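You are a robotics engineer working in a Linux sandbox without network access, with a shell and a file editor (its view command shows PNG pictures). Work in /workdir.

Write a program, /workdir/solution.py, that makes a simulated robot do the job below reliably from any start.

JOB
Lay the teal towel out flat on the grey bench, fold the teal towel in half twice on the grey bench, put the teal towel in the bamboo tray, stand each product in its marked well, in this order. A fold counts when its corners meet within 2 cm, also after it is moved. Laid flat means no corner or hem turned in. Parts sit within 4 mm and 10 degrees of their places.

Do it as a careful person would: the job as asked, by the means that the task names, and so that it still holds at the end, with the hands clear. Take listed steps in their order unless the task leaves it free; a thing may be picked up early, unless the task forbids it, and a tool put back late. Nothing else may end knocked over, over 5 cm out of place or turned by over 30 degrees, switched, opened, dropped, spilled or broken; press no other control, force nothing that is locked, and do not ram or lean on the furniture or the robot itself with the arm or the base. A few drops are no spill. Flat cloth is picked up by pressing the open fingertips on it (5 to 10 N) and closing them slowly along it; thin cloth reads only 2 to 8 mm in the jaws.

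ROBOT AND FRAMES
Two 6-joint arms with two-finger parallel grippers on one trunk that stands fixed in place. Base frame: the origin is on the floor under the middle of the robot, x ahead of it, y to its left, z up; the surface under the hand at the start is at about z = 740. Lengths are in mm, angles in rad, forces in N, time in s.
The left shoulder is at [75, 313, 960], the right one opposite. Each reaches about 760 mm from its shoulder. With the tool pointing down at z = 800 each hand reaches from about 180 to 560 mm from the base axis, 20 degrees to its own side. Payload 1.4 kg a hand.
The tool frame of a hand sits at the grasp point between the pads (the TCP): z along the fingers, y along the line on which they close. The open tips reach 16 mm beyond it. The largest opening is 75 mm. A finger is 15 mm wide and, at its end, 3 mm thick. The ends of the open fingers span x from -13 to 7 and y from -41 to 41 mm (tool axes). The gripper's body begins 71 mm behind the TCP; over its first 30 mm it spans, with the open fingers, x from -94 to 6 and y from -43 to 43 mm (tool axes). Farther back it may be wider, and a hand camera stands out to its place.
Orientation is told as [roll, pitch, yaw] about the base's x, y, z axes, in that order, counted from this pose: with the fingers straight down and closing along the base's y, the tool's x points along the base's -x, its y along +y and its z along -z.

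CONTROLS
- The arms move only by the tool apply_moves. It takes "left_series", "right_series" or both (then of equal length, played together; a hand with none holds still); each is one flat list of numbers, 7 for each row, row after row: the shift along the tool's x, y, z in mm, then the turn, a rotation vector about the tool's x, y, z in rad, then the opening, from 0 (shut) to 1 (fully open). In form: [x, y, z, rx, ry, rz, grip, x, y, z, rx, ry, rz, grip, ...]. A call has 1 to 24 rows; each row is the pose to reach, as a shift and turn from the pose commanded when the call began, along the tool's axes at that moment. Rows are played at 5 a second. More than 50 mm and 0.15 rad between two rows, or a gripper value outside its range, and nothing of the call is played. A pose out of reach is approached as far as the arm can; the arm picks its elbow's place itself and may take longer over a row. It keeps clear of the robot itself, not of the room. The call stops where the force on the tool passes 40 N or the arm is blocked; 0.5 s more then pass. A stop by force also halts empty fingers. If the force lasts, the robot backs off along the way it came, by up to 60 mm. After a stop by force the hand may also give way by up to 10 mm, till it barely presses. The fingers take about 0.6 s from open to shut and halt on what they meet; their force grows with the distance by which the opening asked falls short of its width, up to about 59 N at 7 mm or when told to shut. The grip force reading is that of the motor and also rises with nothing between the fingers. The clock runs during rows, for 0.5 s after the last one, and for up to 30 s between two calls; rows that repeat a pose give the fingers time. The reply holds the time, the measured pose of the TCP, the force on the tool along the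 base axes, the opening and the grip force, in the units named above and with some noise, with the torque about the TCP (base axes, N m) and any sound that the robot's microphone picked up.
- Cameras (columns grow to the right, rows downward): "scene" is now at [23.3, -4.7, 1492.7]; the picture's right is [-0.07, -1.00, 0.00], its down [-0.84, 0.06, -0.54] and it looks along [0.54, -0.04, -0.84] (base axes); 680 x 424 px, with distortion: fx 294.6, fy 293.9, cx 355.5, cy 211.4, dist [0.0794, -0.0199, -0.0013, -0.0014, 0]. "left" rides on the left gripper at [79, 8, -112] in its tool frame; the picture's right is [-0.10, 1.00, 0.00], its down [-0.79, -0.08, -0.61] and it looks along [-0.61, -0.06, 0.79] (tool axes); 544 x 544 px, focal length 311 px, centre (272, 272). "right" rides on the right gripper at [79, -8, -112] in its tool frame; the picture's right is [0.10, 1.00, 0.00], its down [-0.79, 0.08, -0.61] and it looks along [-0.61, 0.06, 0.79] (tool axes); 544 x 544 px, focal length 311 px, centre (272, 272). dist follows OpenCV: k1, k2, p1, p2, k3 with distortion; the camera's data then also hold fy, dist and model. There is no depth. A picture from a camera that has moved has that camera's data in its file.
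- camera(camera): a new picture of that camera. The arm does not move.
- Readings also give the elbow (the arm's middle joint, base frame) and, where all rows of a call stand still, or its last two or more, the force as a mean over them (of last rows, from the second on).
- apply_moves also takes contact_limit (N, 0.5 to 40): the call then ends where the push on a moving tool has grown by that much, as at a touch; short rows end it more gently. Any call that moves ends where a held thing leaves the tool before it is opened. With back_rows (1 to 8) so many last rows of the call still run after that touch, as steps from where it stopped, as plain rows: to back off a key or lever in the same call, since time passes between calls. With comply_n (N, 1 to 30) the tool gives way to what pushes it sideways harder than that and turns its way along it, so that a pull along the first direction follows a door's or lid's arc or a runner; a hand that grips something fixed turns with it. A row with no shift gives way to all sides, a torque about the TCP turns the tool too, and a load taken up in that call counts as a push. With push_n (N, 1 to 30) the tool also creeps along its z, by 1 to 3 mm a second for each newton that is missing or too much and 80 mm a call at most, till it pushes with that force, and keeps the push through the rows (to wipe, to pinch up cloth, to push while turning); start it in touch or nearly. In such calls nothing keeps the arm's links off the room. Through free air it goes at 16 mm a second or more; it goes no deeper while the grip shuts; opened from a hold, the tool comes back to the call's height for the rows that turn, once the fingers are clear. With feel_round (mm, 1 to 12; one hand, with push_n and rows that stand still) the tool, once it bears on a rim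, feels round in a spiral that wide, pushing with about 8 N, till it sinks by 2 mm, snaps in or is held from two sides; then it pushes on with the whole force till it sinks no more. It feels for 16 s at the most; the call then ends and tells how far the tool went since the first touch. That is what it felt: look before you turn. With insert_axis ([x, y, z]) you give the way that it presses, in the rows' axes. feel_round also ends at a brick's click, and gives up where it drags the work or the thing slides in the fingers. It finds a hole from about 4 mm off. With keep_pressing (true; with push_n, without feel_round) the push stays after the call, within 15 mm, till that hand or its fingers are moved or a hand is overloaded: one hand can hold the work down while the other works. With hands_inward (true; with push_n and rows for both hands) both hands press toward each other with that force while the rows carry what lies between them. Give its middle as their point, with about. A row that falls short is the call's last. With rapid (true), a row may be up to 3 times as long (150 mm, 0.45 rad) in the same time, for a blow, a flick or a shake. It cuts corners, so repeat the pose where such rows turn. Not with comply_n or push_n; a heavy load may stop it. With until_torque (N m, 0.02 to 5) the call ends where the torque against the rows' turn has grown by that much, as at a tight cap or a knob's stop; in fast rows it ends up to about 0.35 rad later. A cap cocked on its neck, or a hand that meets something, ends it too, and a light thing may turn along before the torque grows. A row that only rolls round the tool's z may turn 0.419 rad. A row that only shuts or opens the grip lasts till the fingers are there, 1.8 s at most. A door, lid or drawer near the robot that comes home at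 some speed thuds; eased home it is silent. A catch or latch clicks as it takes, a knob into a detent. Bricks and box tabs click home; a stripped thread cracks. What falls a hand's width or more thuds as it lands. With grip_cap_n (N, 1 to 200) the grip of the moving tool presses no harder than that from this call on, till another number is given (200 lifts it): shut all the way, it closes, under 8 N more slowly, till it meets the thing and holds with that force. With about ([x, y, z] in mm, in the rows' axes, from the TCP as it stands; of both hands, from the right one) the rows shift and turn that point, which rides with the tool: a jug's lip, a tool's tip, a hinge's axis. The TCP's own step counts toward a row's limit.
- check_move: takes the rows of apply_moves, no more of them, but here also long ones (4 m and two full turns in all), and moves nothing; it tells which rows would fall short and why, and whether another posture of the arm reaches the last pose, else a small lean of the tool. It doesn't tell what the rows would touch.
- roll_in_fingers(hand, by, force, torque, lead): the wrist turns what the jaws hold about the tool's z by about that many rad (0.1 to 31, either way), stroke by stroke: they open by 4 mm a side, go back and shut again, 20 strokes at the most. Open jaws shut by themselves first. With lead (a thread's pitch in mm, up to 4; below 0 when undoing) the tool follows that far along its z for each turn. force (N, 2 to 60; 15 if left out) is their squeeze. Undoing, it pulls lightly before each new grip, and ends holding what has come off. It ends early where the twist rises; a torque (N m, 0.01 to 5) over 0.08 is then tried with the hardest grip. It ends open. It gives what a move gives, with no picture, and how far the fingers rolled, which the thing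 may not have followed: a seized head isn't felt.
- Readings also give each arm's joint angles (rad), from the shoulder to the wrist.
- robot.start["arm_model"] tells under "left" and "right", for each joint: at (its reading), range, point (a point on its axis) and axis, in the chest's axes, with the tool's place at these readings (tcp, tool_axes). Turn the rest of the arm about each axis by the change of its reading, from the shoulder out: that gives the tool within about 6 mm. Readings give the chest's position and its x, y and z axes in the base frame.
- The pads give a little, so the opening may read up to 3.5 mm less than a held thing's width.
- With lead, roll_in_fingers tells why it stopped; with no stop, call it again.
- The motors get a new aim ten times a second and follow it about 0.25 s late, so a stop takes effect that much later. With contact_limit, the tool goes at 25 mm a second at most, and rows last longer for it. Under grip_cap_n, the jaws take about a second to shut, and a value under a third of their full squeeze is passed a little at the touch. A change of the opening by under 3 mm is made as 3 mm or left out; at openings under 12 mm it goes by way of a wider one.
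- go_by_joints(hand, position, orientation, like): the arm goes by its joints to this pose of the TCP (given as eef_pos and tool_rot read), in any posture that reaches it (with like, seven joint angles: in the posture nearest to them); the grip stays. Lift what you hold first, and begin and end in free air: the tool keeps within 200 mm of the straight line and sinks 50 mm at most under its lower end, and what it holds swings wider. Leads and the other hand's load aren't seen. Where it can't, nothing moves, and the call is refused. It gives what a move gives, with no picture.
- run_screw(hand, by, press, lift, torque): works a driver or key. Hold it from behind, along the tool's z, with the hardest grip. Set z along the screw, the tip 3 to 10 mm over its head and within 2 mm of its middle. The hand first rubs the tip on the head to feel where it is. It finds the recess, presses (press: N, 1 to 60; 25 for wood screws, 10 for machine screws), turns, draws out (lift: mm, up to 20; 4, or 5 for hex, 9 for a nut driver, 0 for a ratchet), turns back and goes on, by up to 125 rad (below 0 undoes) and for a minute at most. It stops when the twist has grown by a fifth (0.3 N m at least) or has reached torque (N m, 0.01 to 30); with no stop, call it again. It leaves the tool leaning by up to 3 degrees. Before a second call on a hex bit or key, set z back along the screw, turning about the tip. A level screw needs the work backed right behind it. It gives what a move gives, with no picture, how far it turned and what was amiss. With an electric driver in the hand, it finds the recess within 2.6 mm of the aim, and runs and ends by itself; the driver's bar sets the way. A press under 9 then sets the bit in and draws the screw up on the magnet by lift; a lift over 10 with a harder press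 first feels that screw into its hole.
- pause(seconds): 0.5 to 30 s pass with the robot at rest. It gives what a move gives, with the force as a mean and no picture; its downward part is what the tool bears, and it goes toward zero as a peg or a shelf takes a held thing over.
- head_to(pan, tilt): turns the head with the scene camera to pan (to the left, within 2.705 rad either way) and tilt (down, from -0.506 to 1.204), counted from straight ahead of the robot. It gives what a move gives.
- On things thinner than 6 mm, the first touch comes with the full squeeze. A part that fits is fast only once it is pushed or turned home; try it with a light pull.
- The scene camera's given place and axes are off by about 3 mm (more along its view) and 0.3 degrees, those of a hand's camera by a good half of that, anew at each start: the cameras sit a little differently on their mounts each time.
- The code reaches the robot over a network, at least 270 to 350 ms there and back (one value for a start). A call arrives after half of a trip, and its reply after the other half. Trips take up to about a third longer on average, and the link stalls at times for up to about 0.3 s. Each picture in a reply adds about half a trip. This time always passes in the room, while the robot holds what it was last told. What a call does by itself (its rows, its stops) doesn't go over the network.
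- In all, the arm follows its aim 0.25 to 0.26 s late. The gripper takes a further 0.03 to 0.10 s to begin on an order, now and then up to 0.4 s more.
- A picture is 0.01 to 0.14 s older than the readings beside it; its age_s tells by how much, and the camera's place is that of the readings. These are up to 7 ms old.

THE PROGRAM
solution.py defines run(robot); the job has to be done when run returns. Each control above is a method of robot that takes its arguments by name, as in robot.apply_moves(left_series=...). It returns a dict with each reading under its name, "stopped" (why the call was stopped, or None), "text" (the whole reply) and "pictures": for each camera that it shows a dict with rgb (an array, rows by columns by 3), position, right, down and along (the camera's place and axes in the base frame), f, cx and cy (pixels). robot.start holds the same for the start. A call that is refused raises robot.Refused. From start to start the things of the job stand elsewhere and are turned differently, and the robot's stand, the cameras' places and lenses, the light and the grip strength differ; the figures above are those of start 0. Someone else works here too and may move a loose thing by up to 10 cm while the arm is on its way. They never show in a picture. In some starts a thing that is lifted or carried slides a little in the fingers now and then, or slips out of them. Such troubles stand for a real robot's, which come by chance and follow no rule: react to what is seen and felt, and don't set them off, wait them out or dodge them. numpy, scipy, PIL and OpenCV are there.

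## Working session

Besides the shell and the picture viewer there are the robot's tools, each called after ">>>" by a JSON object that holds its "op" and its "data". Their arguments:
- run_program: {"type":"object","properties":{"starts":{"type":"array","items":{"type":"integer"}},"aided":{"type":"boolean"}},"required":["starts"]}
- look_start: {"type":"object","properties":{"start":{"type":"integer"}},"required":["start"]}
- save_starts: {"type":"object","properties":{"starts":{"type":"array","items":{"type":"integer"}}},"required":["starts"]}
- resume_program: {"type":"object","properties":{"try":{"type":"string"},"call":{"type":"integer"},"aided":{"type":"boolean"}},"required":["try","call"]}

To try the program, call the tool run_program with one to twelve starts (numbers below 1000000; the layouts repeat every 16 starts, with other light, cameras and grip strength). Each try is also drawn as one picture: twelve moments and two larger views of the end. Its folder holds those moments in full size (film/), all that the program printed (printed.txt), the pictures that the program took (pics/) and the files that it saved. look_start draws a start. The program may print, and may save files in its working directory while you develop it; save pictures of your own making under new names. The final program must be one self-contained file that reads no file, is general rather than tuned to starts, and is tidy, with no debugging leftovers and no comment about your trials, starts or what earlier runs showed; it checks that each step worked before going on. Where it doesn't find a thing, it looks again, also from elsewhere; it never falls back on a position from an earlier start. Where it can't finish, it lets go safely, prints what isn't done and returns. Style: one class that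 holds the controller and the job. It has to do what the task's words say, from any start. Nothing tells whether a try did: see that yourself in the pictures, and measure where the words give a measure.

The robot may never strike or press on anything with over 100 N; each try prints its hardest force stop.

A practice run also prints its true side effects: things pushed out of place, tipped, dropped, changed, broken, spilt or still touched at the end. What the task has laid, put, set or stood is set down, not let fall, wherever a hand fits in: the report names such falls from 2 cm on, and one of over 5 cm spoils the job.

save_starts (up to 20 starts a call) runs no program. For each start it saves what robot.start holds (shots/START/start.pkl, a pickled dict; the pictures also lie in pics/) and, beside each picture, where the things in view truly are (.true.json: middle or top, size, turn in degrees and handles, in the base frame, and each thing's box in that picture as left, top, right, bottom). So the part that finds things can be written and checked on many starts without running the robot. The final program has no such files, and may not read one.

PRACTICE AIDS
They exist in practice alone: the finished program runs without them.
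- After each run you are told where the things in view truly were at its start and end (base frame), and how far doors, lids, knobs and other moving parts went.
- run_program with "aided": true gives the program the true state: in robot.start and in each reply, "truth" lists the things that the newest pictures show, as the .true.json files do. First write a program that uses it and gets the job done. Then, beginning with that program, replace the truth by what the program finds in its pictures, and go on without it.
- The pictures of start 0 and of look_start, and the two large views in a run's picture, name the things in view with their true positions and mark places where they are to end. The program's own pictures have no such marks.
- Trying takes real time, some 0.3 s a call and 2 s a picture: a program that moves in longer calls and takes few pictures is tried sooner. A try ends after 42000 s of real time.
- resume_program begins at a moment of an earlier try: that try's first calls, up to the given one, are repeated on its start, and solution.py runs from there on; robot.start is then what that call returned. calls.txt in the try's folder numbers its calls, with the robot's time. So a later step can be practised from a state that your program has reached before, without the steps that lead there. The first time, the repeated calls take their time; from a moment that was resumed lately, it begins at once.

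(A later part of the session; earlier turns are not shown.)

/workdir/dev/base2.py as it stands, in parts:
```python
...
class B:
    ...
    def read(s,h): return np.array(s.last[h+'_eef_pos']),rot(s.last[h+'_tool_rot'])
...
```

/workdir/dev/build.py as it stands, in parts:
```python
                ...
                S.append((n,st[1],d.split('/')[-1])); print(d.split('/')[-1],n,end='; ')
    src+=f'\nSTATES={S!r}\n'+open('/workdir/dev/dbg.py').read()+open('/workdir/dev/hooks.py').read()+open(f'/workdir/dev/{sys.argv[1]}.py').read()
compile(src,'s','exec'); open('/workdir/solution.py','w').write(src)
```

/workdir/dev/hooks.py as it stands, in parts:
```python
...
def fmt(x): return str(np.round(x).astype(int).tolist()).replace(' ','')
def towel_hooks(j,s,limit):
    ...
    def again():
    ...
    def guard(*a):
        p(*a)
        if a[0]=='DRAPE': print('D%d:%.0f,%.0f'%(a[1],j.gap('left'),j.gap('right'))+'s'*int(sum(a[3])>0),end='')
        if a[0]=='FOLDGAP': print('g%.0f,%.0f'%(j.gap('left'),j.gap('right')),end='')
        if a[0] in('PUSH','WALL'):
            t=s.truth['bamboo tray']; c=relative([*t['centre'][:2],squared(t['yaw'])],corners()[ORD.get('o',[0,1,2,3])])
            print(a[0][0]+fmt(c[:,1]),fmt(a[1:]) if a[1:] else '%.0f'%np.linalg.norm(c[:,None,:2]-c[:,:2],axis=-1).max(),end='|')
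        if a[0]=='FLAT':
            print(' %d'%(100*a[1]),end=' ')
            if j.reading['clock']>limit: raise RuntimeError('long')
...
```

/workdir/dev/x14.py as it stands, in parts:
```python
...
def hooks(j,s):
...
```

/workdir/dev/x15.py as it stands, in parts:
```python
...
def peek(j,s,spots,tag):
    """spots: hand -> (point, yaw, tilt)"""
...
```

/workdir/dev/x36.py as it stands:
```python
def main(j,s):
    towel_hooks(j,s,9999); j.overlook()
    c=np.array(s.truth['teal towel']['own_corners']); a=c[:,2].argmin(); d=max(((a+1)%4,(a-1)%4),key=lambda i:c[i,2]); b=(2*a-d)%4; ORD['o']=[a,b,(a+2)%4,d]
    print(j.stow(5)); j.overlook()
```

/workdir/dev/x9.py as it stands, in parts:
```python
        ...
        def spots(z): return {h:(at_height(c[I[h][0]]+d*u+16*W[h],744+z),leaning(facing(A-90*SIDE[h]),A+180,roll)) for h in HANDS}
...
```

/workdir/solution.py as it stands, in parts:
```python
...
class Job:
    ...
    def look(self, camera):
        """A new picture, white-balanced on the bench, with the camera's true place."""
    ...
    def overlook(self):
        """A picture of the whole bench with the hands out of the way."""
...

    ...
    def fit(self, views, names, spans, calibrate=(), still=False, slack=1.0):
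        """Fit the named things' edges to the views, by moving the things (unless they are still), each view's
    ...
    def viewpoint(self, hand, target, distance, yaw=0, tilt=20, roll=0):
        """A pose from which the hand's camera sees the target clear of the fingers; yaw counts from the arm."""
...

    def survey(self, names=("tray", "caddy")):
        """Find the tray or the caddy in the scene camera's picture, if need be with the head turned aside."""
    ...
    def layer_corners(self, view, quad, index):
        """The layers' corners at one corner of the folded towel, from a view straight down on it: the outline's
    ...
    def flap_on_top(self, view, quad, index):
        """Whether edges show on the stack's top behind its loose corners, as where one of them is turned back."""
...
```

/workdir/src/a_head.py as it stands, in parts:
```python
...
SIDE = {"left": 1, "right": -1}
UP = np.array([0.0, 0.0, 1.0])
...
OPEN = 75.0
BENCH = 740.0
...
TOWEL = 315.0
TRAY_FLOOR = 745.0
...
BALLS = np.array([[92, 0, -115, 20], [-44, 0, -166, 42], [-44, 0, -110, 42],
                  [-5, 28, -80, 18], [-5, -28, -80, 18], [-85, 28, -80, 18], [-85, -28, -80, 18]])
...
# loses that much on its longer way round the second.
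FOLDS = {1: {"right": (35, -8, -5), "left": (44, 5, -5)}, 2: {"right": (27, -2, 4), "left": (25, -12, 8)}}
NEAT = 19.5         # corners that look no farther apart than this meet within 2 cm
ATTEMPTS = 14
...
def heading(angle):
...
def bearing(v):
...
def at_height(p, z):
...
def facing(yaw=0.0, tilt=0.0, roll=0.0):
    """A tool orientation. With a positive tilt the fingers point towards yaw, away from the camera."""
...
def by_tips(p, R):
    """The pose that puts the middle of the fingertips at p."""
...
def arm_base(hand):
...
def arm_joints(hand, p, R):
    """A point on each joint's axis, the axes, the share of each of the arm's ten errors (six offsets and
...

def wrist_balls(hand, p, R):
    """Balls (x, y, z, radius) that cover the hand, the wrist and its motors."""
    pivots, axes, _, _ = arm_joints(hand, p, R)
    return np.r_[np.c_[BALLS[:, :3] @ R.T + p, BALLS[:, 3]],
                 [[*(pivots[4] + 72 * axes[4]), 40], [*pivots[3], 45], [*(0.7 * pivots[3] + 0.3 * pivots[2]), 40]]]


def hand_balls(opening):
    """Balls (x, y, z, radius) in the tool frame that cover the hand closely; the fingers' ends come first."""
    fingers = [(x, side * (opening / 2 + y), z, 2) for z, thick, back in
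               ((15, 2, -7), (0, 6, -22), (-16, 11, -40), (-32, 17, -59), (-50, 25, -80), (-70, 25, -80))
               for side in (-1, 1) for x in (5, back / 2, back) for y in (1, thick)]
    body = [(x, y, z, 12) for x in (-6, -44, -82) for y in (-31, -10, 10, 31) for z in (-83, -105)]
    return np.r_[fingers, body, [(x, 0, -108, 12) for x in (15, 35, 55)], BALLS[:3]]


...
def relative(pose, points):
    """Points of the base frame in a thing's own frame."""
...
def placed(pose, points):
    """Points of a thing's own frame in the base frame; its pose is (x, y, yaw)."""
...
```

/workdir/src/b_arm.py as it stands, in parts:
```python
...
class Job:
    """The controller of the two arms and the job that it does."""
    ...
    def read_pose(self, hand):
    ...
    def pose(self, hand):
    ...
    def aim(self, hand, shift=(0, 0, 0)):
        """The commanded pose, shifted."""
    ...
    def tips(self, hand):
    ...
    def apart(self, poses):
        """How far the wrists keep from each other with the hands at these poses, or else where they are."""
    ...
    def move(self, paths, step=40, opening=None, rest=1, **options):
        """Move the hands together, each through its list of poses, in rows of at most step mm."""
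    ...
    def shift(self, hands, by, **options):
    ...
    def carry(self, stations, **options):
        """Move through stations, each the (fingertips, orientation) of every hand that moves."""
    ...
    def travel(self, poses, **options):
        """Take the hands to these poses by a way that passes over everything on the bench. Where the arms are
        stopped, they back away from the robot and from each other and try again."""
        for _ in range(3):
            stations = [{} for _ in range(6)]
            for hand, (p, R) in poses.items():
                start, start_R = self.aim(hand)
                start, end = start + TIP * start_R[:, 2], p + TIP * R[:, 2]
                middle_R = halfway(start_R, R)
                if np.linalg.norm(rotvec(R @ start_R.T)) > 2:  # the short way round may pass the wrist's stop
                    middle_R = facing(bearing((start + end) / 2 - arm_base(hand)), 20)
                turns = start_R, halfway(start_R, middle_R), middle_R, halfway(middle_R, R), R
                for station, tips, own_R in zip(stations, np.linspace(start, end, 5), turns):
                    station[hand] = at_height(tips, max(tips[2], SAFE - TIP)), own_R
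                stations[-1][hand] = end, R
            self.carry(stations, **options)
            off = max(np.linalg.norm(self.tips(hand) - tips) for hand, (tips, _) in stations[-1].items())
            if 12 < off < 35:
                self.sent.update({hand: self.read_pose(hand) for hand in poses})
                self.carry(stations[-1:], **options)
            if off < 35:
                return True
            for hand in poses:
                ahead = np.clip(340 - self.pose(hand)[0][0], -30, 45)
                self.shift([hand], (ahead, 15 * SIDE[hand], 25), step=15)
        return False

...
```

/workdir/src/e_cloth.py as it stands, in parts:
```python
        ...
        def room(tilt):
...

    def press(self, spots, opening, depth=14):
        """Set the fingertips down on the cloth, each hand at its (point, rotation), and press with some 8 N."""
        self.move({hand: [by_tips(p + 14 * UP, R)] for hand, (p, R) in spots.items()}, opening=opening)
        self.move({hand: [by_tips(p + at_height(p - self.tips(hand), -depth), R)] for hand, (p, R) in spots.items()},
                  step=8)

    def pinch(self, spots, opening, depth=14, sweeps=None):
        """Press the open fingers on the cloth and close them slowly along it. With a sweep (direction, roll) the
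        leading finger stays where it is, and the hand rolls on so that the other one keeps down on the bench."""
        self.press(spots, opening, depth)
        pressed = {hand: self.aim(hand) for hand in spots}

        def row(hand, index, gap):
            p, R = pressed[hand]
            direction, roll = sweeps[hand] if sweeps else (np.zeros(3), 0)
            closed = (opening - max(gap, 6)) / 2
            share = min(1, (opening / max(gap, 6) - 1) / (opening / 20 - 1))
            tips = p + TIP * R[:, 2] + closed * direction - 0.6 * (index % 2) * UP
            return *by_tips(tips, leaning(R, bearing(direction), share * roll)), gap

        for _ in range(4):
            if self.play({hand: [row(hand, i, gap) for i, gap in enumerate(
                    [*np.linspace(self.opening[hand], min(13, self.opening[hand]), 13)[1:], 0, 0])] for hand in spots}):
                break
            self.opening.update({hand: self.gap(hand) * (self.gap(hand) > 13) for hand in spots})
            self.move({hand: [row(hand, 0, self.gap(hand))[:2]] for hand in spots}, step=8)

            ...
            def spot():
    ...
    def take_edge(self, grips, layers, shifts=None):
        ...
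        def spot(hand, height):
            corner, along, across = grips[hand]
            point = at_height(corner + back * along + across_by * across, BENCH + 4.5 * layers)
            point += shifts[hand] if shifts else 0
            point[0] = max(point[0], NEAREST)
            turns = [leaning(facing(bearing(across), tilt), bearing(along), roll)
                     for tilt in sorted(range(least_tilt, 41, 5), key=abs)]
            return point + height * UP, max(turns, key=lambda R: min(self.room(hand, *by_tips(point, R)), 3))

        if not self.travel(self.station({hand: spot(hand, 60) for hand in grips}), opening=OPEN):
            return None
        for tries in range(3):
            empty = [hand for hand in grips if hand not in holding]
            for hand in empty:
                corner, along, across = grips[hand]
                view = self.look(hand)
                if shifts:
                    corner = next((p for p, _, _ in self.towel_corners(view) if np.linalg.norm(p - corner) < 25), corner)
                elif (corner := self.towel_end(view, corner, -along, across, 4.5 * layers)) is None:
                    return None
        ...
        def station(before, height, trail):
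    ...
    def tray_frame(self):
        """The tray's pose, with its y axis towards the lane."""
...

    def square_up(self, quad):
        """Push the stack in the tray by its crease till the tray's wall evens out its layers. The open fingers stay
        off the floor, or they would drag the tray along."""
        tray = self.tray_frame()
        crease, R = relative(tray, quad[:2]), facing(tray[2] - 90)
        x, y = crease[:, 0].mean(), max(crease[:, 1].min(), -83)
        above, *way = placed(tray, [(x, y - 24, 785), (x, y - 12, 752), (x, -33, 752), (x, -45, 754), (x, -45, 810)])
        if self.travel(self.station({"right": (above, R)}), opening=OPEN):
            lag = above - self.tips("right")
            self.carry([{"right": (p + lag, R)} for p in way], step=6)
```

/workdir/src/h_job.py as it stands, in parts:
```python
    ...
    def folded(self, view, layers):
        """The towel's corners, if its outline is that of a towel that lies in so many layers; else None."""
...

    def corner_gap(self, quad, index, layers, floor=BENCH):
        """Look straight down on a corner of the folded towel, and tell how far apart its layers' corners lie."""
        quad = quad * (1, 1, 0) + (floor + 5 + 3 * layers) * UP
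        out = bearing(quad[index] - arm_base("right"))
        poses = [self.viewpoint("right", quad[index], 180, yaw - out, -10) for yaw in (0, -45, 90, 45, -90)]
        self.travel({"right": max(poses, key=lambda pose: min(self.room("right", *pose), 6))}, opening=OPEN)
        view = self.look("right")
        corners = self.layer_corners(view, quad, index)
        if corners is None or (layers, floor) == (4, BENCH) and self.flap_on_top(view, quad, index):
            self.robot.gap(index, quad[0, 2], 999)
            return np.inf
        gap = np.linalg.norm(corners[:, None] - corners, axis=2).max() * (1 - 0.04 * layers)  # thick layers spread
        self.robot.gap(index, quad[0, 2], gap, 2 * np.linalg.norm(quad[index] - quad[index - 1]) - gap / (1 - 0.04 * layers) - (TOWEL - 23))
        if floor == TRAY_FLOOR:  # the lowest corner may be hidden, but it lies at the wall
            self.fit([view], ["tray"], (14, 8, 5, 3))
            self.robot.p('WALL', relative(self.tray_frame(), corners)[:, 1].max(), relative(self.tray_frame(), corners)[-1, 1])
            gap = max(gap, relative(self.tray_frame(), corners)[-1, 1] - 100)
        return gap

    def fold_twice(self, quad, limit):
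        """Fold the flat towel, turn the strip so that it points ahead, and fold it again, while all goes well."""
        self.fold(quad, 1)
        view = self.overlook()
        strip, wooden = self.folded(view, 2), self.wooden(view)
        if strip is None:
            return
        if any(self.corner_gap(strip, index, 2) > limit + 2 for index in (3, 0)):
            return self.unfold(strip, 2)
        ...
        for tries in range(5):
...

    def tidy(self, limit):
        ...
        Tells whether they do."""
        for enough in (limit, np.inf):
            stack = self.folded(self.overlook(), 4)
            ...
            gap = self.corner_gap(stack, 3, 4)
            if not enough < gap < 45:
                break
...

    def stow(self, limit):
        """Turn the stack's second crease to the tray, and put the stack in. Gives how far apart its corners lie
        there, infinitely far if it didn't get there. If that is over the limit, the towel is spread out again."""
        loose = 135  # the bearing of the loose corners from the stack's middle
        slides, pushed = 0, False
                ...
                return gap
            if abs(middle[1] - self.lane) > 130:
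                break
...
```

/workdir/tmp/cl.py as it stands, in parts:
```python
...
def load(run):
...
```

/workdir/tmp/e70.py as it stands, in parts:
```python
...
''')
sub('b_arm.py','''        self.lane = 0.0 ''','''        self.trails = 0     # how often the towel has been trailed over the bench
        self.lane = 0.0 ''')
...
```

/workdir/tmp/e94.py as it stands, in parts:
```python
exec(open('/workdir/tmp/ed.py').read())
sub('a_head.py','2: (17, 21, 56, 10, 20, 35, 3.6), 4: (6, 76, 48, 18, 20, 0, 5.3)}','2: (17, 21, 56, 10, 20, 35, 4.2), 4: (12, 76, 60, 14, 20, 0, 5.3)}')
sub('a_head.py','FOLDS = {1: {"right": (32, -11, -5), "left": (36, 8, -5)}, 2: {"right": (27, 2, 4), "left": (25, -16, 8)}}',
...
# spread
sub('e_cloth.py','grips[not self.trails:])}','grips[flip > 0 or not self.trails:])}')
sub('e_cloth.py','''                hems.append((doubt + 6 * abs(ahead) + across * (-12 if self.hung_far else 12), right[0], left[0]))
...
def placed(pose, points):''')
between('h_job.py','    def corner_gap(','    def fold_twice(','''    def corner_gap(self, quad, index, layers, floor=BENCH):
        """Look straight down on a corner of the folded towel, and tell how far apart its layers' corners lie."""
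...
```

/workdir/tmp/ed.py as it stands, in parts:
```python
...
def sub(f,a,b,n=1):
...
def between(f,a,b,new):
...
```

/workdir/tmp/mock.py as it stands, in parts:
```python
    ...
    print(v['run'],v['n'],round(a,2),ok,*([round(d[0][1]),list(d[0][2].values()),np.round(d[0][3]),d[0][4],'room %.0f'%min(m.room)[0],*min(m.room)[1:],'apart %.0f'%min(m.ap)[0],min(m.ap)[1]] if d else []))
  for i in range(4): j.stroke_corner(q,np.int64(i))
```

View /workdir/tmp/a.png

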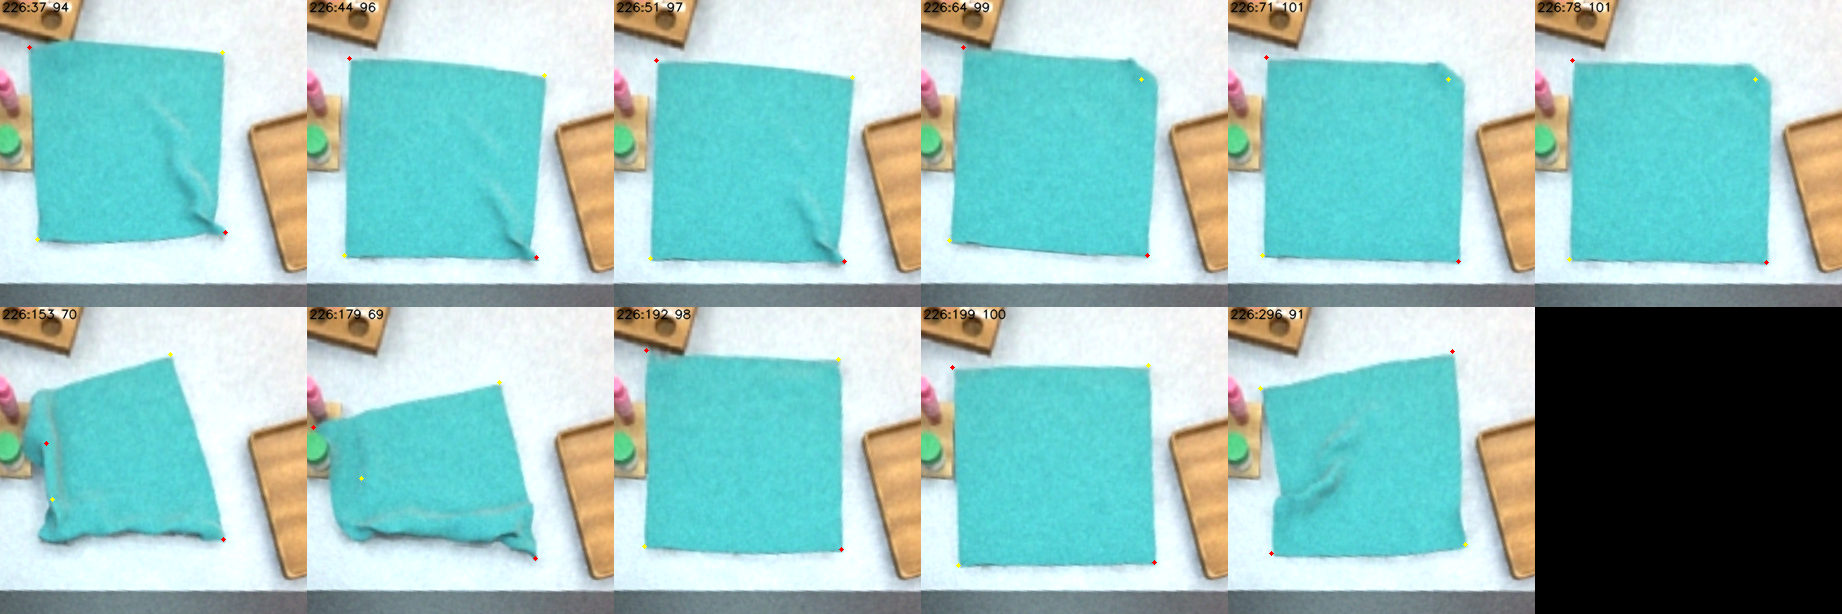

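```bash
cd /workdir && sed -n '137,200p' runs/096_start226/out.txt | cut -c1-150 | grep -v "cam \|shift/\|park" | head -44
```

```text
79 197.9 carry/travel/take_edge l tips [242.3 113.6 802.9] err [-0.8  1.1 -1.6] [ 0.1 -0.3  0.3] F [-0.1, 0.2, 0.3] gap 74.9
79 197.9 carry/travel/take_edge r tips [ 242.1 -169.9  802.2] err [-0.8  2.4 -2.3] [ 0.   0.3 -1. ] F [-1.4, -1.6, 0.9] gap 74.4
82 200.5 press/pinch/take_edge l tips [243.2 110.9 756.9] err [-0.1  1.6 -1.6] [ 0.5 -0.7  0.1] F [-1.5, 0.5, 1.7] gap 42.0
82 200.5 press/pinch/take_edge r tips [ 243.6 -158.8  758.2] err [ 0.5  2.3 -0.3] [-0.3  0.  -0.9] F [0.2, 0.1, 1.7] gap 41.5
83 202.3 press/pinch/take_edge l tips [243.4 109.8 746.3] err [ 0.3  2.2 15.9] [ 0.7 -0.6  0.2] F [-4.4, 6.5, 28.6] gap 42.0
83 202.3 press/pinch/take_edge r tips [ 242.5 -160.8  743.3] err [ 0.1  2.6 12.9] [-0.4  0.  -1.1] F [-3.0, -1.6, 23.2] gap 41.5
84 205.9 pinch/take_edge/redrape l tips [246.9 108.3 744.4] err [-13.3   1.1  14.6] [0.9 2.6 0.6] F [-7.1, 0.7, 25.0] gap 3.8
84 205.9 pinch/take_edge/redrape r tips [ 246.1 -162.2  741.5] err [-13.6   1.5  11.7] [-0.5  2.8 -1.4] F [-6.3, 0.2, 24.6] gap 8.9
85 207.7 carry/rise/take_edge l tips [247.5 107.9 768.7] err [ 0.7 -0.3 -3.7] [-0.2  0.4  0.3] F [-0.2, -0.2, 1.5] gap 0.0
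85 207.7 carry/rise/take_edge r tips [ 244.5 -159.5  766.7] err [-1.4  2.6 -2.7] [ 0.2  0.8 -0.9] F [-0.6, -0.3, -0.5] gap 8.4
     >> ['stopped in row 2 (left hand): the held thing left the tool; the commanded pose is now the measured one']
86 208.8 carry/rise/take_edge l tips [246.6 108.7 770.3] err [-0.3  0.3 -2.1] [ 0.4 -0.  -0.1] F [1.1, -1.0, -1.8] gap 0.0
86 208.8 carry/rise/take_edge r tips [ 246.4 -161.1  769.1] err [ 0.3  1.  -0.4] [-0.1 -0.   0.1] F [1.8, 0.4, -3.7] gap 8.4
89 212.1 press/pinch/take_edge l tips [242.3  96.1 761.1] err [-0.7 -1.6  2.6] [-0.2  0.   0. ] F [0.2, 0.7, 1.4] gap 45.1
90 214.1 press/pinch/take_edge l tips [242.7  98.3 747. ] err [-1.  -1.4 20.5] [0.4 0.2 0.2] F [-5.6, 5.6, 30.0] gap 45.1
91 217.8 pinch/take_edge/redrape l tips [264.2  90.6 744.9] err [ 0.8 -8.3 18.9] [-1.1 -0.7 -0.2] F [-6.9, 2.0, 20.7] gap 2.6
92 219.1 carry/rise/take_edge l tips [262.2  91.8 771.1] err [-1.9  1.1 -1.8] [ 0.5  0.2 -0.3] F [-0.2, 1.5, -2.7] gap 0.0
     >> ['stopped in row 2 (left hand): the held thing left the tool; the commanded pose is now the measured one']
93 220.1 carry/rise/take_edge l tips [263.6  91.7 771.1] err [-0.6  1.1 -1.7] [ 0.1  0.1 -0.1] F [-0.5, -0.4, -0.4] gap 0.0
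96 223.3 press/pinch/take_edge l tips [244.2  95.7 761. ] err [ 0.7 -2.7  2.5] [-0.2  0.1 -0. ] F [-0.1, 1.0, 1.1] gap 48.0
97 225.3 press/pinch/take_edge l tips [244.6  97.6 748.9] err [ 1.7 -3.6 22.4] [-0.1 -0.2 -0.1] F [-2.9, 1.3, 30.9] gap 48.0
98 229.0 pinch/take_edge/redrape l tips [274.5  87.5 744.5] err [  9.8 -12.8  18.4] [-1.8 -2.7 -0.3] F [-4.8, 2.1, 17.1] gap 1.7
99 230.7 carry/rise/take_edge l tips [273.6  91.3 772. ] err [-0.9  3.5 -0.5] [ 0.9 -0.3 -0.1] F [0.1, -0.2, -1.5] gap 0.0
101 233.1 set_opening/let_go/redrape l tips [274.4  88.8 802.2] err [-0.   1.2 -0.3] [ 0.4  0.1 -0.1] F [0.3, 0.2, -0.5] gap 45.1
101 233.1 set_opening/let_go/redrape r tips [ 246.4 -161.3  768.8] err [ 0.3  0.9 -0.7] [0.  0.1 0. ] F [-0.5, 0.6, -0.1] gap 45.4
102 234.6 carry/rise/let_go l tips [274.5  89.9 861.8] err [ 0.1  0.9 -0.4] [ 0.4  0.2 -0. ] F [2.4, -2.6, -2.8] gap 45.1
102 234.6 carry/rise/let_go r tips [ 245.4 -162.4  826.2] err [-0.9 -1.  -2.5] [-0.2  0.4  0.1] F [-0.5, 0.6, -3.5] gap 45.4
104 244.4 carry/travel/take_edge l tips [520.4 106.3 897.5] err [-2.6  3.2 92.4] [-7.5 -2.7 11.6] F [-7.6, 2.3, -2.9] gap 74.9
104 244.4 carry/travel/take_edge r tips [244.1 110.6 863.3] err [-1.4 -0.1 59.3] [ 4.4 -9.  -0.5] F [3.5, 6.5, 0.1] gap 74.9
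     >> ['left hand out of reach, approached as far as the arm can: row 18 (row 18: the arm would meet the other arm; short by 29.0 mm and 0.07 rad)']
107 250.2 carry/travel/take_edge l tips [502.3 115.3 891.7] err [-18.8  12.9  86.2] [-9.6  3.8  8.3] F [-1.5, -0.3, -1.0] gap 74.9
107 250.2 carry/travel/take_edge r tips [270.3  98.9 895.9] err [ 21.9 -11.4  92. ] [  3.3 -19.8   0.1] F [1.6, 2.2, 0.8] gap 74.9
     >> ['stopped in row 6 (left hand): the arm was blocked (arm near the other arm); the commanded pose is now the measured one']
110 255.9 carry/travel/take_edge l tips [499.5 117.7 897.2] err [-21.6  15.3  91.7] [-9.7  3.8  8.4] F [-2.1, 0.5, -0.6] gap 74.9
110 255.9 carry/travel/take_edge r tips [278.5  96.2 897.9] err [ 30.  -14.   93.9] [  2.7 -19.8   0.3] F [1.1, 2.1, 0.5] gap 74.9
     >> ['stopped in row 6 (left hand): the arm was blocked (arm near the other arm); the commanded pose is now the measured one']
113 260.6 set_opening/let_go/redrape l tips [468.8 131.2 920.2] err [-0.6 -1.5 -2. ] [0.2 0.5 0.1] F [0.4, 0.1, 0.1] gap 45.1
113 260.6 set_opening/let_go/redrape r tips [326.1  85.4 926.2] err [2.3 3.8 3.3] [ 1.1 -0.9  0.3] F [-2.4, -2.2, -1.4] gap 45.1
114 262.2 carry/rise/let_go l tips [468.6 129.8 977. ] err [-0.1 -1.5 -3.2] [ 0.2  0.2 -0.4] F [0.6, -0.8, -0.2] gap 45.1
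114 262.2 carry/rise/let_go r tips [325.7  83.7 984.8] err [-0.2 -1.6 -1.4] [-0.   0.5 -0.1] F [7.1, 9.1, 4.1] gap 45.1
116 270.8 carry/travel/take_corner r tips [ 230.  -177.9  819.4] err [ 0.6 -1.7  0.5] [ 0.2 -0.5  0.1] F [0.3, 0.3, 0.4] gap 74.9
118 272.9 press/pinch/take_corner r tips [ 221.8 -169.7  760.6] err [ 0.1 -0.4  2.7] [ 0.6 -0.3 -0.2] F [-0.5, -0.1, 1.8] gap 36.0
119 274.8 press/pinch/take_corner r tips [ 220.5 -169.4  742.7] err [-0.9 -0.2 12.6] [ 0.   0.3 -0.1] F [0.0, -1.0, 8.7] gap 36.0
120 285.1 pinch/take_corner/spread r tips [ 216.  -173.8  743. ] err [-5.1 -4.3 13.4] [-1.3  1.6  0.2] F [0.8, 1.0, 7.9] gap 4.8
```

```bash
cd /workdir && cat > tmp/a6.py <<'EOF'
exec(open('/workdir/tmp/fl.py').read().split("if __name")[0])
j=Job.__new__(Job)
def balls(h):
    p,R=j.read_pose(h); P=arm_joints(h,p,R)[0]
    return np.r_[wrist_balls(h,p,R),[[*(0.45*P[3]+0.55*P[2]),40],[*(0.2*P[3]+0.8*P[2]),40]]]
for r in ('096_start226','096_start231','096_start233'):
    st,L=pickle.load(open(f'/workdir/runs/{r}/log.pkl','rb')); out=[]
    for name,k,rd,_,w,n in L:
        if name!='apply_moves': continue
        j.reading=rd; a,b=balls('left'),balls('right'); d=np.linalg.norm(a[:,None,:3]-b[:,:3],axis=2)-a[:,3:]-b[:,3]
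        if d.min()<45 or 'other arm' in rd['text']: print(r[-3:],n,w[-1],round(d.min()),np.unravel_index(d.argmin(),d.shape),round(d[:-2,:-2].min()),'MEET'*('other arm' in rd['text']))
    del L
EOF
python3 tmp/a6.py | sed 's/np.int64//g'
```

```text
226 104 take_edge 30 ((11), (8)) 62 MEET
226 105 take_edge 39 ((10), (8)) 58 
226 106 take_edge 19 ((2), (7)) 19 
226 107 take_edge -2 ((11), (7)) 46 MEET
226 108 take_edge 19 ((10), (7)) 41 
226 109 take_edge 7 ((9), (7)) 7 
226 110 take_edge 1 ((10), (7)) 38 MEET
226 111 take_edge 22 ((10), (7)) 38 
226 112 take_edge 8 ((9), (7)) 8 
226 113 redrape 6 ((9), (7)) 6 
226 136 take_corner 43 ((7), (7)) 43 
226 137 take_corner 39 ((7), (7)) 39 
226 138 spread 36 ((7), (7)) 36 
226 139 take_corner 36 ((1), (7)) 36 
226 140 lay_flat 44 ((4), (7)) 44 
226 142 take_corner 43 ((7), (7)) 43 
226 143 take_corner 44 ((7), (7)) 44 
226 144 spread 43 ((7), (7)) 43 
226 145 take_corner 42 ((1), (7)) 42 
226 154 take_edge 4 ((7), (11)) 45 MEET
226 155 take_edge -4 ((7), (10)) 6 
226 156 take_edge 5 ((7), (9)) 5 
226 157 take_edge 9 ((7), (10)) 25 MEET
226 158 take_edge 18 ((7), (9)) 18 
226 159 take_edge 17 ((6), (5)) 17 
226 160 take_edge 5 ((7), (10)) 42 MEET
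226 161 take_edge 3 ((7), (10)) 19 
226 162 take_edge 16 ((7), (9)) 16 
226 163 redrape 17 ((7), (9)) 17 
226 164 let_go 27 ((7), (10)) 36 
226 185 redrape 43 ((7), (7)) 43 
226 188 hang_out 36 ((7), (7)) 36 
226 189 lay_down 37 ((7), (7)) 37 
226 211 fold 44 ((7), (7)) 44 
226 214 fold 35 ((7), (7)) 35 
226 217 do_towel 32 ((7), (7)) 32 
226 218 fold_twice 36 ((7), (7)) 36 
226 235 take_edge 45 ((6), (5)) 45 
226 239 fold 35 ((6), (5)) 35 
226 240 fold 34 ((6), (5)) 34 
226 243 fold 34 ((6), (5)) 34 
226 246 fold 35 ((6), (5)) 35 
226 249 do_towel 35 ((6), (5)) 35 
226 250 do_towel 35 ((5), (6)) 35 
226 259 tidy 44 ((7), (9)) 44 
226 283 take_corner 41 ((7), (3)) 41 
226 284 take_corner 36 ((7), (3)) 36 
226 285 take_top 38 ((7), (3)) 38 
226 286 take_top 36 ((7), (3)) 36 
226 287 take_top 36 ((7), (3)) 36 
226 288 take_corner 41 ((7), (3)) 41 
231 60 do_towel 45 ((7), (7)) 45 
231 114 take_edge 40 ((7), (7)) 40 
231 115 take_edge 37 ((7), (7)) 37 
231 116 redrape 36 ((7), (7)) 36 
231 117 take_edge 41 ((7), (7)) 41 
231 118 take_edge 43 ((7), (7)) 43 
231 121 take_edge 37 ((7), (7)) 37 
231 122 take_edge 36 ((7), (7)) 36 
231 123 redrape 37 ((7), (7)) 37 
231 124 take_edge 44 ((7), (7)) 44 
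231 125 take_edge 45 ((7), (7)) 45 
231 136 take_edge 16 ((11), (7)) 62 MEET
231 137 take_edge 41 ((10), (7)) 60 
231 138 take_edge 23 ((9), (7)) 23 
231 139 take_edge 20 ((11), (7)) 66 MEET
231 140 take_edge 44 ((10), (8)) 57 
231 141 take_edge 23 ((2), (7)) 23 
231 142 take_edge 17 ((11), (7)) 64 MEET
231 143 take_edge 44 ((10), (7)) 56 
231 144 take_edge 21 ((2), (7)) 21 
231 145 redrape 21 ((2), (7)) 21 
231 146 let_go 27 ((10), (7)) 30 
231 157 take_corner 21 ((7), (7)) 21 
231 159 take_corner 19 ((7), (7)) 19 
231 160 take_corner 19 ((7), (7)) 19 
231 161 spread 21 ((7), (7)) 21 
231 162 take_corner 23 ((7), (7)) 23 
231 218 lay_flat 23 ((7), (7)) 23 
231 219 lay_flat 20 ((7), (7)) 20 
231 221 smooth 42 ((7), (7)) 42 
231 287 take_edge 42 ((6), (5)) 42 
231 288 fold 45 ((5), (6)) 45 
231 294 fold 42 ((6), (5)) 42 
231 297 fold 41 ((5), (6)) 41 
231 300 do_towel 39 ((5), (6)) 39 
231 308 tidy 38 ((6), (3)) 38 
231 309 tidy 38 ((7), (10)) 43 
231 325 take_corner 32 ((7), (5)) 32 
231 326 take_corner 34 ((7), (5)) 34 
231 327 take_top 35 ((7), (5)) 35 
231 328 take_corner 37 ((7), (5)) 37 
233 134 take_edge 31 ((10), (8)) 44 
233 137 take_edge 23 ((10), (8)) 43 
233 138 take_edge 19 ((10), (8)) 42 
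233 139 redrape 31 ((10), (8)) 40 
233 140 take_edge 28 ((10), (8)) 56 
233 141 redrape 20 ((10), (7)) 40 MEET
233 143 take_edge 12 ((10), (8)) 39 
233 144 take_edge 21 ((10), (8)) 44 
233 145 redrape 32 ((10), (8)) 50 
233 146 take_edge 16 ((10), (8)) 39 
233 162 take_edge 39 ((10), (7)) 43 
233 165 take_edge 35 ((10), (8)) 51 
233 166 take_edge 29 ((10), (8)) 48 
233 167 redrape 40 ((10), (8)) 46 
233 168 take_edge 22 ((10), (8)) 34 
233 169 redrape 15 ((9), (7)) 15 
233 171 take_edge 17 ((10), (8)) 32 
233 172 take_edge 25 ((10), (8)) 37 
233 173 redrape 38 ((10), (8)) 46 
233 174 take_edge 23 ((10), (8)) 37 
233 262 stroke_stack 36 ((7), (10)) 46 
233 263 tidy 19 ((7), (10)) 41 
233 264 tidy 12 ((7), (10)) 36 
233 267 park 49 ((7), (11)) 98 MEET
233 268 park 17 ((7), (11)) 63 
233 269 park 36 ((7), (10)) 47 
```

```bash
cd /workdir && grep -n "wrist_balls" src/*.py && cat > tmp/e97.py <<'EOF'
exec(open('/workdir/tmp/ed.py').read())
sub('a_head.py','FOLDS = {1: {"right": (35, -8, -5), "left": (44, 5, -5)}, 2: {"right": (27, -2, 4), "left": (25, -12, 8)}}',
 'FOLDS = {1: {"right": (32, -9, -5), "left": (47, 5, -5)}, 2: {"right": (31, 1, 4), "left": (30, -15, 8)}}')
sub('a_head.py','NEAT = 19.5 ','NEAT = 18.5 ')
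between('a_head.py','def wrist_balls','def hand_balls','''def wrist_balls(hand, p, R):
    """Balls (x, y, z, radius) that cover the hand, the wrist with its motors, and the forearm."""
    pivots, axes, _, _ = arm_joints(hand, p, R)
    forearm = [[*(pivots[3] + share * (pivots[2] - pivots[3])), 40] for share in (0.3, 0.55, 0.8)]
    return np.r_[np.c_[BALLS[:, :3] @ R.T + p, BALLS[:, 3]], [[*(pivots[4] + 72 * axes[4]), 40], [*pivots[3], 45]], forearm]


''')
sub('b_arm.py','''                ahead = np.clip(340 - self.pose(hand)[0][0], -30, 45)
                self.shift([hand], (ahead, 15 * SIDE[hand], 25), step=15)''','''                ahead = np.clip(310 - self.pose(hand)[0][0], -20, 35)
                self.shift([hand], (ahead, 35 * SIDE[hand], 20), step=15)''')
between('e_cloth.py','    def press(','    def pinch(','''    def press(self, spots, opening, depth=14):
        """Set the fingertips down on the cloth, each hand at its (point, rotation), and press with some 8 N. Near its
        base an arm is stiffer, so it goes less deep there, and it eases off where it still presses too hard."""
        self.move({hand: [by_tips(p + 14 * UP, R)] for hand, (p, R) in spots.items()}, opening=opening)
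        soft = {hand: np.clip(np.linalg.norm((p - arm_base(hand))[:2]) / 330, 0.75, 1) for hand, (p, _) in spots.items()}
        self.move({hand: [by_tips(p + at_height(p - self.tips(hand), -depth * soft[hand]), R)]
                   for hand, (p, R) in spots.items()}, step=8)
        spare = {hand: (self.pose(hand)[0] - self.aim(hand)[0])[2] * (1 - 8 / force)
                 for hand in spots if (force := self.reading[hand + "_contact_force"][2]) > 13}
        if spare:
            self.move({hand: [self.aim(hand, by * UP)] for hand, by in spare.items()})

''')
sub('e_cloth.py','''        if not self.travel(self.station({hand: spot(hand, 60) for hand in grips}), opening=OPEN):
            return None
''','''        poses = self.station({hand: spot(hand, 60) for hand in grips})
        if shifts and self.apart(poses) < 25 or not self.travel(poses, opening=OPEN):
            return None
''')
between('e_cloth.py','    def square_up(',None,'''    def push_stack(self, quad, to):
        """Push the stack in the tray by its crease towards the wall at its loose end, with the fingers going to a y of
        the tray's frame. They stay off the floor, or they would drag the tray along."""
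        tray = self.tray_frame()
        crease, R = relative(tray, quad[:2]), facing(tray[2] - 90)
        x, y = crease[:, 0].mean(), max(crease[:, 1].min(), -83)
        above, *way = placed(tray, [(x, y - 24, 785), (x, y - 12, 752), (x, to, 752), (x, to - 12, 754), (x, to - 12, 810)])
        if self.travel(self.station({"right": (above, R)}), opening=OPEN):
            lag = above - self.tips("right")
            self.carry([{"right": (p + lag, R)} for p in way], step=6)
''')
between('h_job.py','    def corner_gap(','    def fold_twice(','''    def peek(self, quad, index, layers, floor=BENCH):
        """Look straight down on a corner of the folded towel. Gives how far apart its layers' corners lie, the top
        layer's corner and the view."""
        quad = quad * (1, 1, 0) + (floor + 5 + 3 * layers) * UP
        out = bearing(quad[index] - arm_base("right"))
        poses = [self.viewpoint("right", quad[index], 180, yaw - out, -10) for yaw in (0, -45, 90, 45, -90)]
        self.travel({"right": max(poses, key=lambda pose: min(self.room("right", *pose), 6))}, opening=OPEN)
        view = self.look("right")
        corners = self.layer_corners(view, quad, index)
        if corners is None:
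            self.robot.gap(index, quad[0, 2], 999)
            return np.inf, quad[index], view
        spread = np.linalg.norm(corners[:, None] - corners, axis=2).max()
        self.robot.gap(index, quad[0, 2], spread * (1 - 0.04 * layers), 2 * np.linalg.norm(quad[index] - quad[index - 1]) - spread - (TOWEL - 23))
        return spread * (1 - 0.04 * layers), corners[-1], view  # the layers' thickness makes them look farther apart

''')
sub('h_job.py','if any(self.corner_gap(strip, index, 2) > limit + 2 for index in (3, 0)):','if any(self.peek(strip, index, 2)[0] > limit + 3 for index in (3, 0)):')
between('h_job.py','        for enough in (limit, np.inf):','            if not enough < gap','''        for enough in (17, np.inf):
            stack = self.folded(self.overlook(), 4)
            if stack is None:
                return False
            gap, _, view = self.peek(stack, 3, 4)
            # A flap that overhangs hides the lowest corner, but it makes the stack longer.
            hidden = 2 * np.linalg.norm(stack[3] - stack[2]) - 1.2 * gap - (TOWEL - 17)
            gap = np.inf if self.flap_on_top(view, stack, 3) else max(gap, hidden)
''')
between('h_job.py','    def stow(','            if abs(middle[1] - self.lane)','''    def find_stack(self, loose):
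        """The corners of the twice folded towel, with the one that lies towards a bearing third; None if it isn't one."""
        stack = self.folded(self.survey(["tray"]), 4)
        return None if stack is None else np.roll(stack, 2 - (stack @ heading(loose)).argmax(), 0)

    def even_out(self, stack, limit):
        """Push the stack in the tray till all its layers have come to the wall. Gives how far apart its corners lie
        then. If that is over the limit, the towel is spread out again."""
        to = -29
        for _ in range(3):
            self.robot.p('PUSH')
            self.push_stack(stack, to)
            stack = self.find_stack(45 + self.tray_frame()[2])
            if stack is None:
                return np.inf
            gap, top, view = self.peek(stack, 2, 4, TRAY_FLOOR)
            self.fit([view], ["tray"], (14, 8, 5, 3))
            short = 105 - relative(self.tray_frame(), top)[1]
            self.robot.p('WALL', 105 - short)
            if short < 5:
                break
            to += min(short, 18)
        gap = max(gap, 3 - short)  # a top layer that passes the rim hides the others
        if gap > limit:
            self.spread((at_height(stack[2], TRAY_FLOOR + 20), bearing(stack[0] - stack[2]), 10), stacked=True)
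        return gap

    def stow(self, limit):
        """Turn the stack's second crease to the tray, and put the stack in. Gives how far apart its corners lie
        there, infinitely far if it didn't get there."""
        loose = 135  # the bearing of the loose corners from the stack's middle
        slides = 0
        for _ in range(7):
            stack = self.find_stack(loose)
            if stack is None:
                break
            middle, (x, y, yaw) = at_height(stack.mean(0), BENCH + 17), self.tray_frame()
            if abs(relative((x, y, yaw), stack)[:, :2]).max() < 124:
                return self.even_out(stack, limit)
''')
EOF
python3 tmp/e97.py; python3 - <<'EOF'
s=open('/workdir/dev/hooks.py').read()
s=s.replace("""            print(a[0][0]+fmt(c[:,1]),fmt(a[1:]) if a[1:] else '%.0f'%np.linalg.norm(c[:,None,:2]-c[:,:2],axis=-1).max(),end='|')""",
"""            if a[0]=='WALL': print('A%.0f D%.0f/%.0f z%.0f'%(c[0,1],c[3,1],a[1],s.truth['teal towel']['top_z']),end='|')""")
open('/workdir/dev/hooks.py','w').write(s)
EOF
python3 dev/build.py x36 086_start216 tw181; sed -i 's/loose = 135 /loose = 45 /; s/print(j.stow(5))/print(j.stow(50))/' solution.py
```

```text
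src/a_head.py:181:def wrist_balls(hand, p, R):
src/b_arm.py:69:        a, b = (wrist_balls(hand, *self.as_read(hand, *poses.get(hand, self.aim(hand)))) for hand in HANDS)
086_start216 180; 
```

>>> {"op": "resume_program", "data": {"try": "086_start216", "call": 180, "aided": true}}

```text
start 216: the program ran to its end; ended at 460 s after 22 calls; force stops 0; side effects: facial teal towel is still touched; picture: runs/097_start216/film.png
truly, at the start (base frame, mm): teal towel middle [404.0, 1.0, 758.0], its own corners [[280.0, -23.0, 743.0], [403.0, -98.0, 743.0], [526.0, -28.0, 743.0], [370.0, 110.0, 743.0]], 35% lying open; grey bench top [600.0, -55.0, 740.0], turned -90.0 degrees; facial tray top [355.0, -404.0, 745.0], turned -66.0 degrees; facial caddy middle [671.0, 267.0, 750.0], turned -168.0 degrees; small cleanser bottle middle [465.0, 250.0, 792.0], turned -95.0 degrees; small toner bottle middle [459.0, 182.0, 788.0], turned -95.0 degrees; small serum bottle middle [471.0, 318.0, 781.0], turned -95.0 degrees; small mask jar middle [391.0, 188.0, 769.0], turned -95.0 degrees; small cream jar middle [403.0, 324.0, 768.0], turned -95.0 degrees; small eye gel vial middle [397.0, 256.0, 776.0], turned -95.0 degrees; goods board middle [431.0, 253.0, 744.0], turned -95.0 degrees; bamboo tray middle [355.0, -404.0, 751.0], turned -66.0 degrees
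truly, at the end (base frame, mm): teal towel middle [268.0, -495.0, 853.0], its own corners [[314.0, -552.0, 801.0], [308.0, -489.0, 748.0], [318.0, -480.0, 748.0], [314.0, -502.0, 797.0]], 13% lying open; grey bench top [600.0, -55.0, 740.0], turned -90.0 degrees; facial tray top [355.0, -404.0, 745.0], turned -66.0 degrees; facial caddy middle [671.0, 267.0, 750.0], turned -168.0 degrees; small cleanser bottle middle [465.0, 250.0, 792.0], turned -95.0 degrees; small toner bottle middle [459.0, 182.0, 788.0], turned -95.0 degrees; small serum bottle middle [471.0, 318.0, 781.0], turned -95.0 degrees; small mask jar middle [391.0, 188.0, 769.0], turned -95.0 degrees; small cream jar middle [403.0, 324.0, 768.0], turned -95.0 degrees; small eye gel vial middle [397.0, 256.0, 776.0], turned -95.0 degrees; bamboo tray middle [355.0, -404.0, 751.0], turned -66.0 degrees; goods board middle [431.0, 253.0, 744.0], turned -95.0 degrees
inf
```

```bash
cd /workdir && cut -c1-200 runs/097_start216/out.txt | head -40
```

```text
RESUME 086_start216 0.5000000000000568 ['stopped', 'text', 'clock', 'left_eef_pos', 'left_tool_rot', 'left_contact_force', 'left_mean force', 'left_wrist_torque']
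181 cam scene look/overlook/_run_code [[392, 26, 743], [389, 36, 748], [395, 39, 754], [393, 26, 770]] 771.0 0.27
182 cam scene look/overlook/survey [[392, 26, 743], [389, 36, 748], [395, 39, 754], [393, 26, 770]] 771.0 0.27
TW 4 [[249.0, -132.0, 752.0], [402.0, -126.0, 752.0], [395.0, 35.0, 752.0], [237.0, 11.0, 752.0]] [153. 161. 160. 144.] 0.267 [[392.0, 26.0, 743.0], [389.0, 36.0, 748.0], [395.0, 39.0, 754.0], [393.0,
==== MARK tw182 182 411.2 2
183 416.7 carry/travel/slide r tips [318.9 -55.3 806.6] err [-1.9 -2.2  4.6] [ 0.2  0.2 -0.1] F [1.5, 0.3, 1.6] gap 74.5
184 418.0 press/slide/stow r tips [317.7 -55.4 773.7] err [-3.  -2.3  2.7] [ 0.1  0.1 -0.1] F [1.8, 1.3, 0.4] gap 74.5
185 419.6 press/slide/stow r tips [320.1 -53.2 758.4] err [-3.6 -2.4 10.4] [ 0.1  0.2 -0.1] F [-2.2, -2.4, 2.9] gap 74.8
186 421.3 carry/slide/stow r tips [334.1 -62.6 758.2] err [-5.1  4.  10.2] [ 0.8  0.4 -0.1] F [-2.0, -0.3, 3.4] gap 74.8
187 422.8 carry/rise/slide r tips [330.9 -63.7 817.6] err [-3.  -1.3 -0.6] [ 0.5  0.5 -0.1] F [-1.0, -1.1, -3.0] gap 74.5
188 426.9 carry/travel/park r tips [ 258.2 -470.   945.5] err [-1.8  0.2  1.5] [-0.6 -0.3  0.1] F [-1.1, 1.5, -1.5] gap 74.5
189 cam scene look/overlook/survey [[383, 35, 743], [377, 44, 748], [382, 49, 754], [384, 36, 769]] 771.0 0.28
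TW 4 [[284.0, -155.0, 752.0], [432.0, -110.0, 752.0], [384.0, 44.0, 752.0], [236.0, -19.0, 752.0]] [155. 161. 162. 144.] 0.269 [[383.0, 35.0, 743.0], [377.0, 44.0, 748.0], [382.0, 49.0, 754.0], [384.0
==== MARK tw189 189 426.9 30
190 431.6 carry/travel/take_edge r tips [ 352.4 -122.1  822. ] err [ 0.1 -0.8  4. ] [-0.3 -0.3 -0.1] F [-3.7, -1.8, 1.1] gap 74.5
191 cam right look/take_edge/put_in_tray [[383, 35, 743], [377, 44, 748], [382, 49, 754], [384, 36, 769]] 771.0 0.28
192 433.7 press/pinch/take_edge r tips [ 346.9 -126.7  776.2] err [-3.6  0.1  4.2] [-0.1 -0.3 -0.2] F [1.1, 0.4, 0.1] gap 59.6
193 435.7 press/pinch/take_edge r tips [ 348.9 -127.5  749.3] err [-4.9 -0.6  9.3] [-0.2  0.3 -0.1] F [-2.6, -1.2, 5.3] gap 59.8
194 439.4 pinch/take_edge/put_in_tray r tips [ 346.8 -100.3  752.7] err [ 1.8  0.8 13. ] [ 1.6  0.1 -0.6] F [-5.4, -2.5, 5.8] gap 9.7
195 441.9 carry/peel/take_edge r tips [342.6 -89.1 777.4] err [-1.6  3.3  2.8] [ 1.3 -0.1 -0. ] F [-2.1, -2.7, 0.1] gap 9.0
196 447.6 carry/drape/put_in_tray r tips [ 323.5 -336.5  817.9] err [-5.6  2.3  1.7] [ 0.3  0.4 -0.8] F [-2.3, 1.7, 0.0] gap 9.0
197 452.1 carry/drape/put_in_tray r tips [ 377.1 -447.3  773.7] err [ 2.2 -4.6  3.8] [-1.4 -0.7  0. ] F [-8.4, 4.3, 0.9] gap 8.5
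198 453.6 set_opening/let_go/put_in_tray r tips [ 374.5 -444.1  773.4] err [-0.3 -1.7  3.4] [-0.6 -0.2  0.1] F [1.3, 0.0, 0.6] gap 60.0
199 455.1 carry/rise/let_go r tips [ 372. -445.  831.] err [-2.3 -0.8 -2.3] [-0.1  0.5  0.2] F [1.1, -0.7, -1.7] gap 60.0
200 458.3 carry/travel/park r tips [ 260.1 -470.5  945.4] err [-0.1 -0.5  1.4] [ 0.1 -0.5  0.3] F [2.2, 0.1, 0.9] gap 60.0
201 cam scene look/overlook/survey [[314, -553, 801], [308, -489, 748], [318, -480, 748], [313, -503, 797]] 961.0 0.13
TW 4 [[298.0, -679.0, 752.0], [365.0, -674.0, 752.0], [289.0, -453.0, 752.0], [248.0, -449.0, 752.0]] [ 67. 234.  41. 235.] 0.143 [[314.0, -553.0, 801.0], [308.0, -489.0, 748.0], [318.0, -480.0, 748.0
==== MARK tw201 201 458.3 145
202 cam scene look/overlook/_run_code [[315, -552, 801], [308, -489, 748], [318, -480, 748], [314, -502, 797]] 961.0 0.13
```

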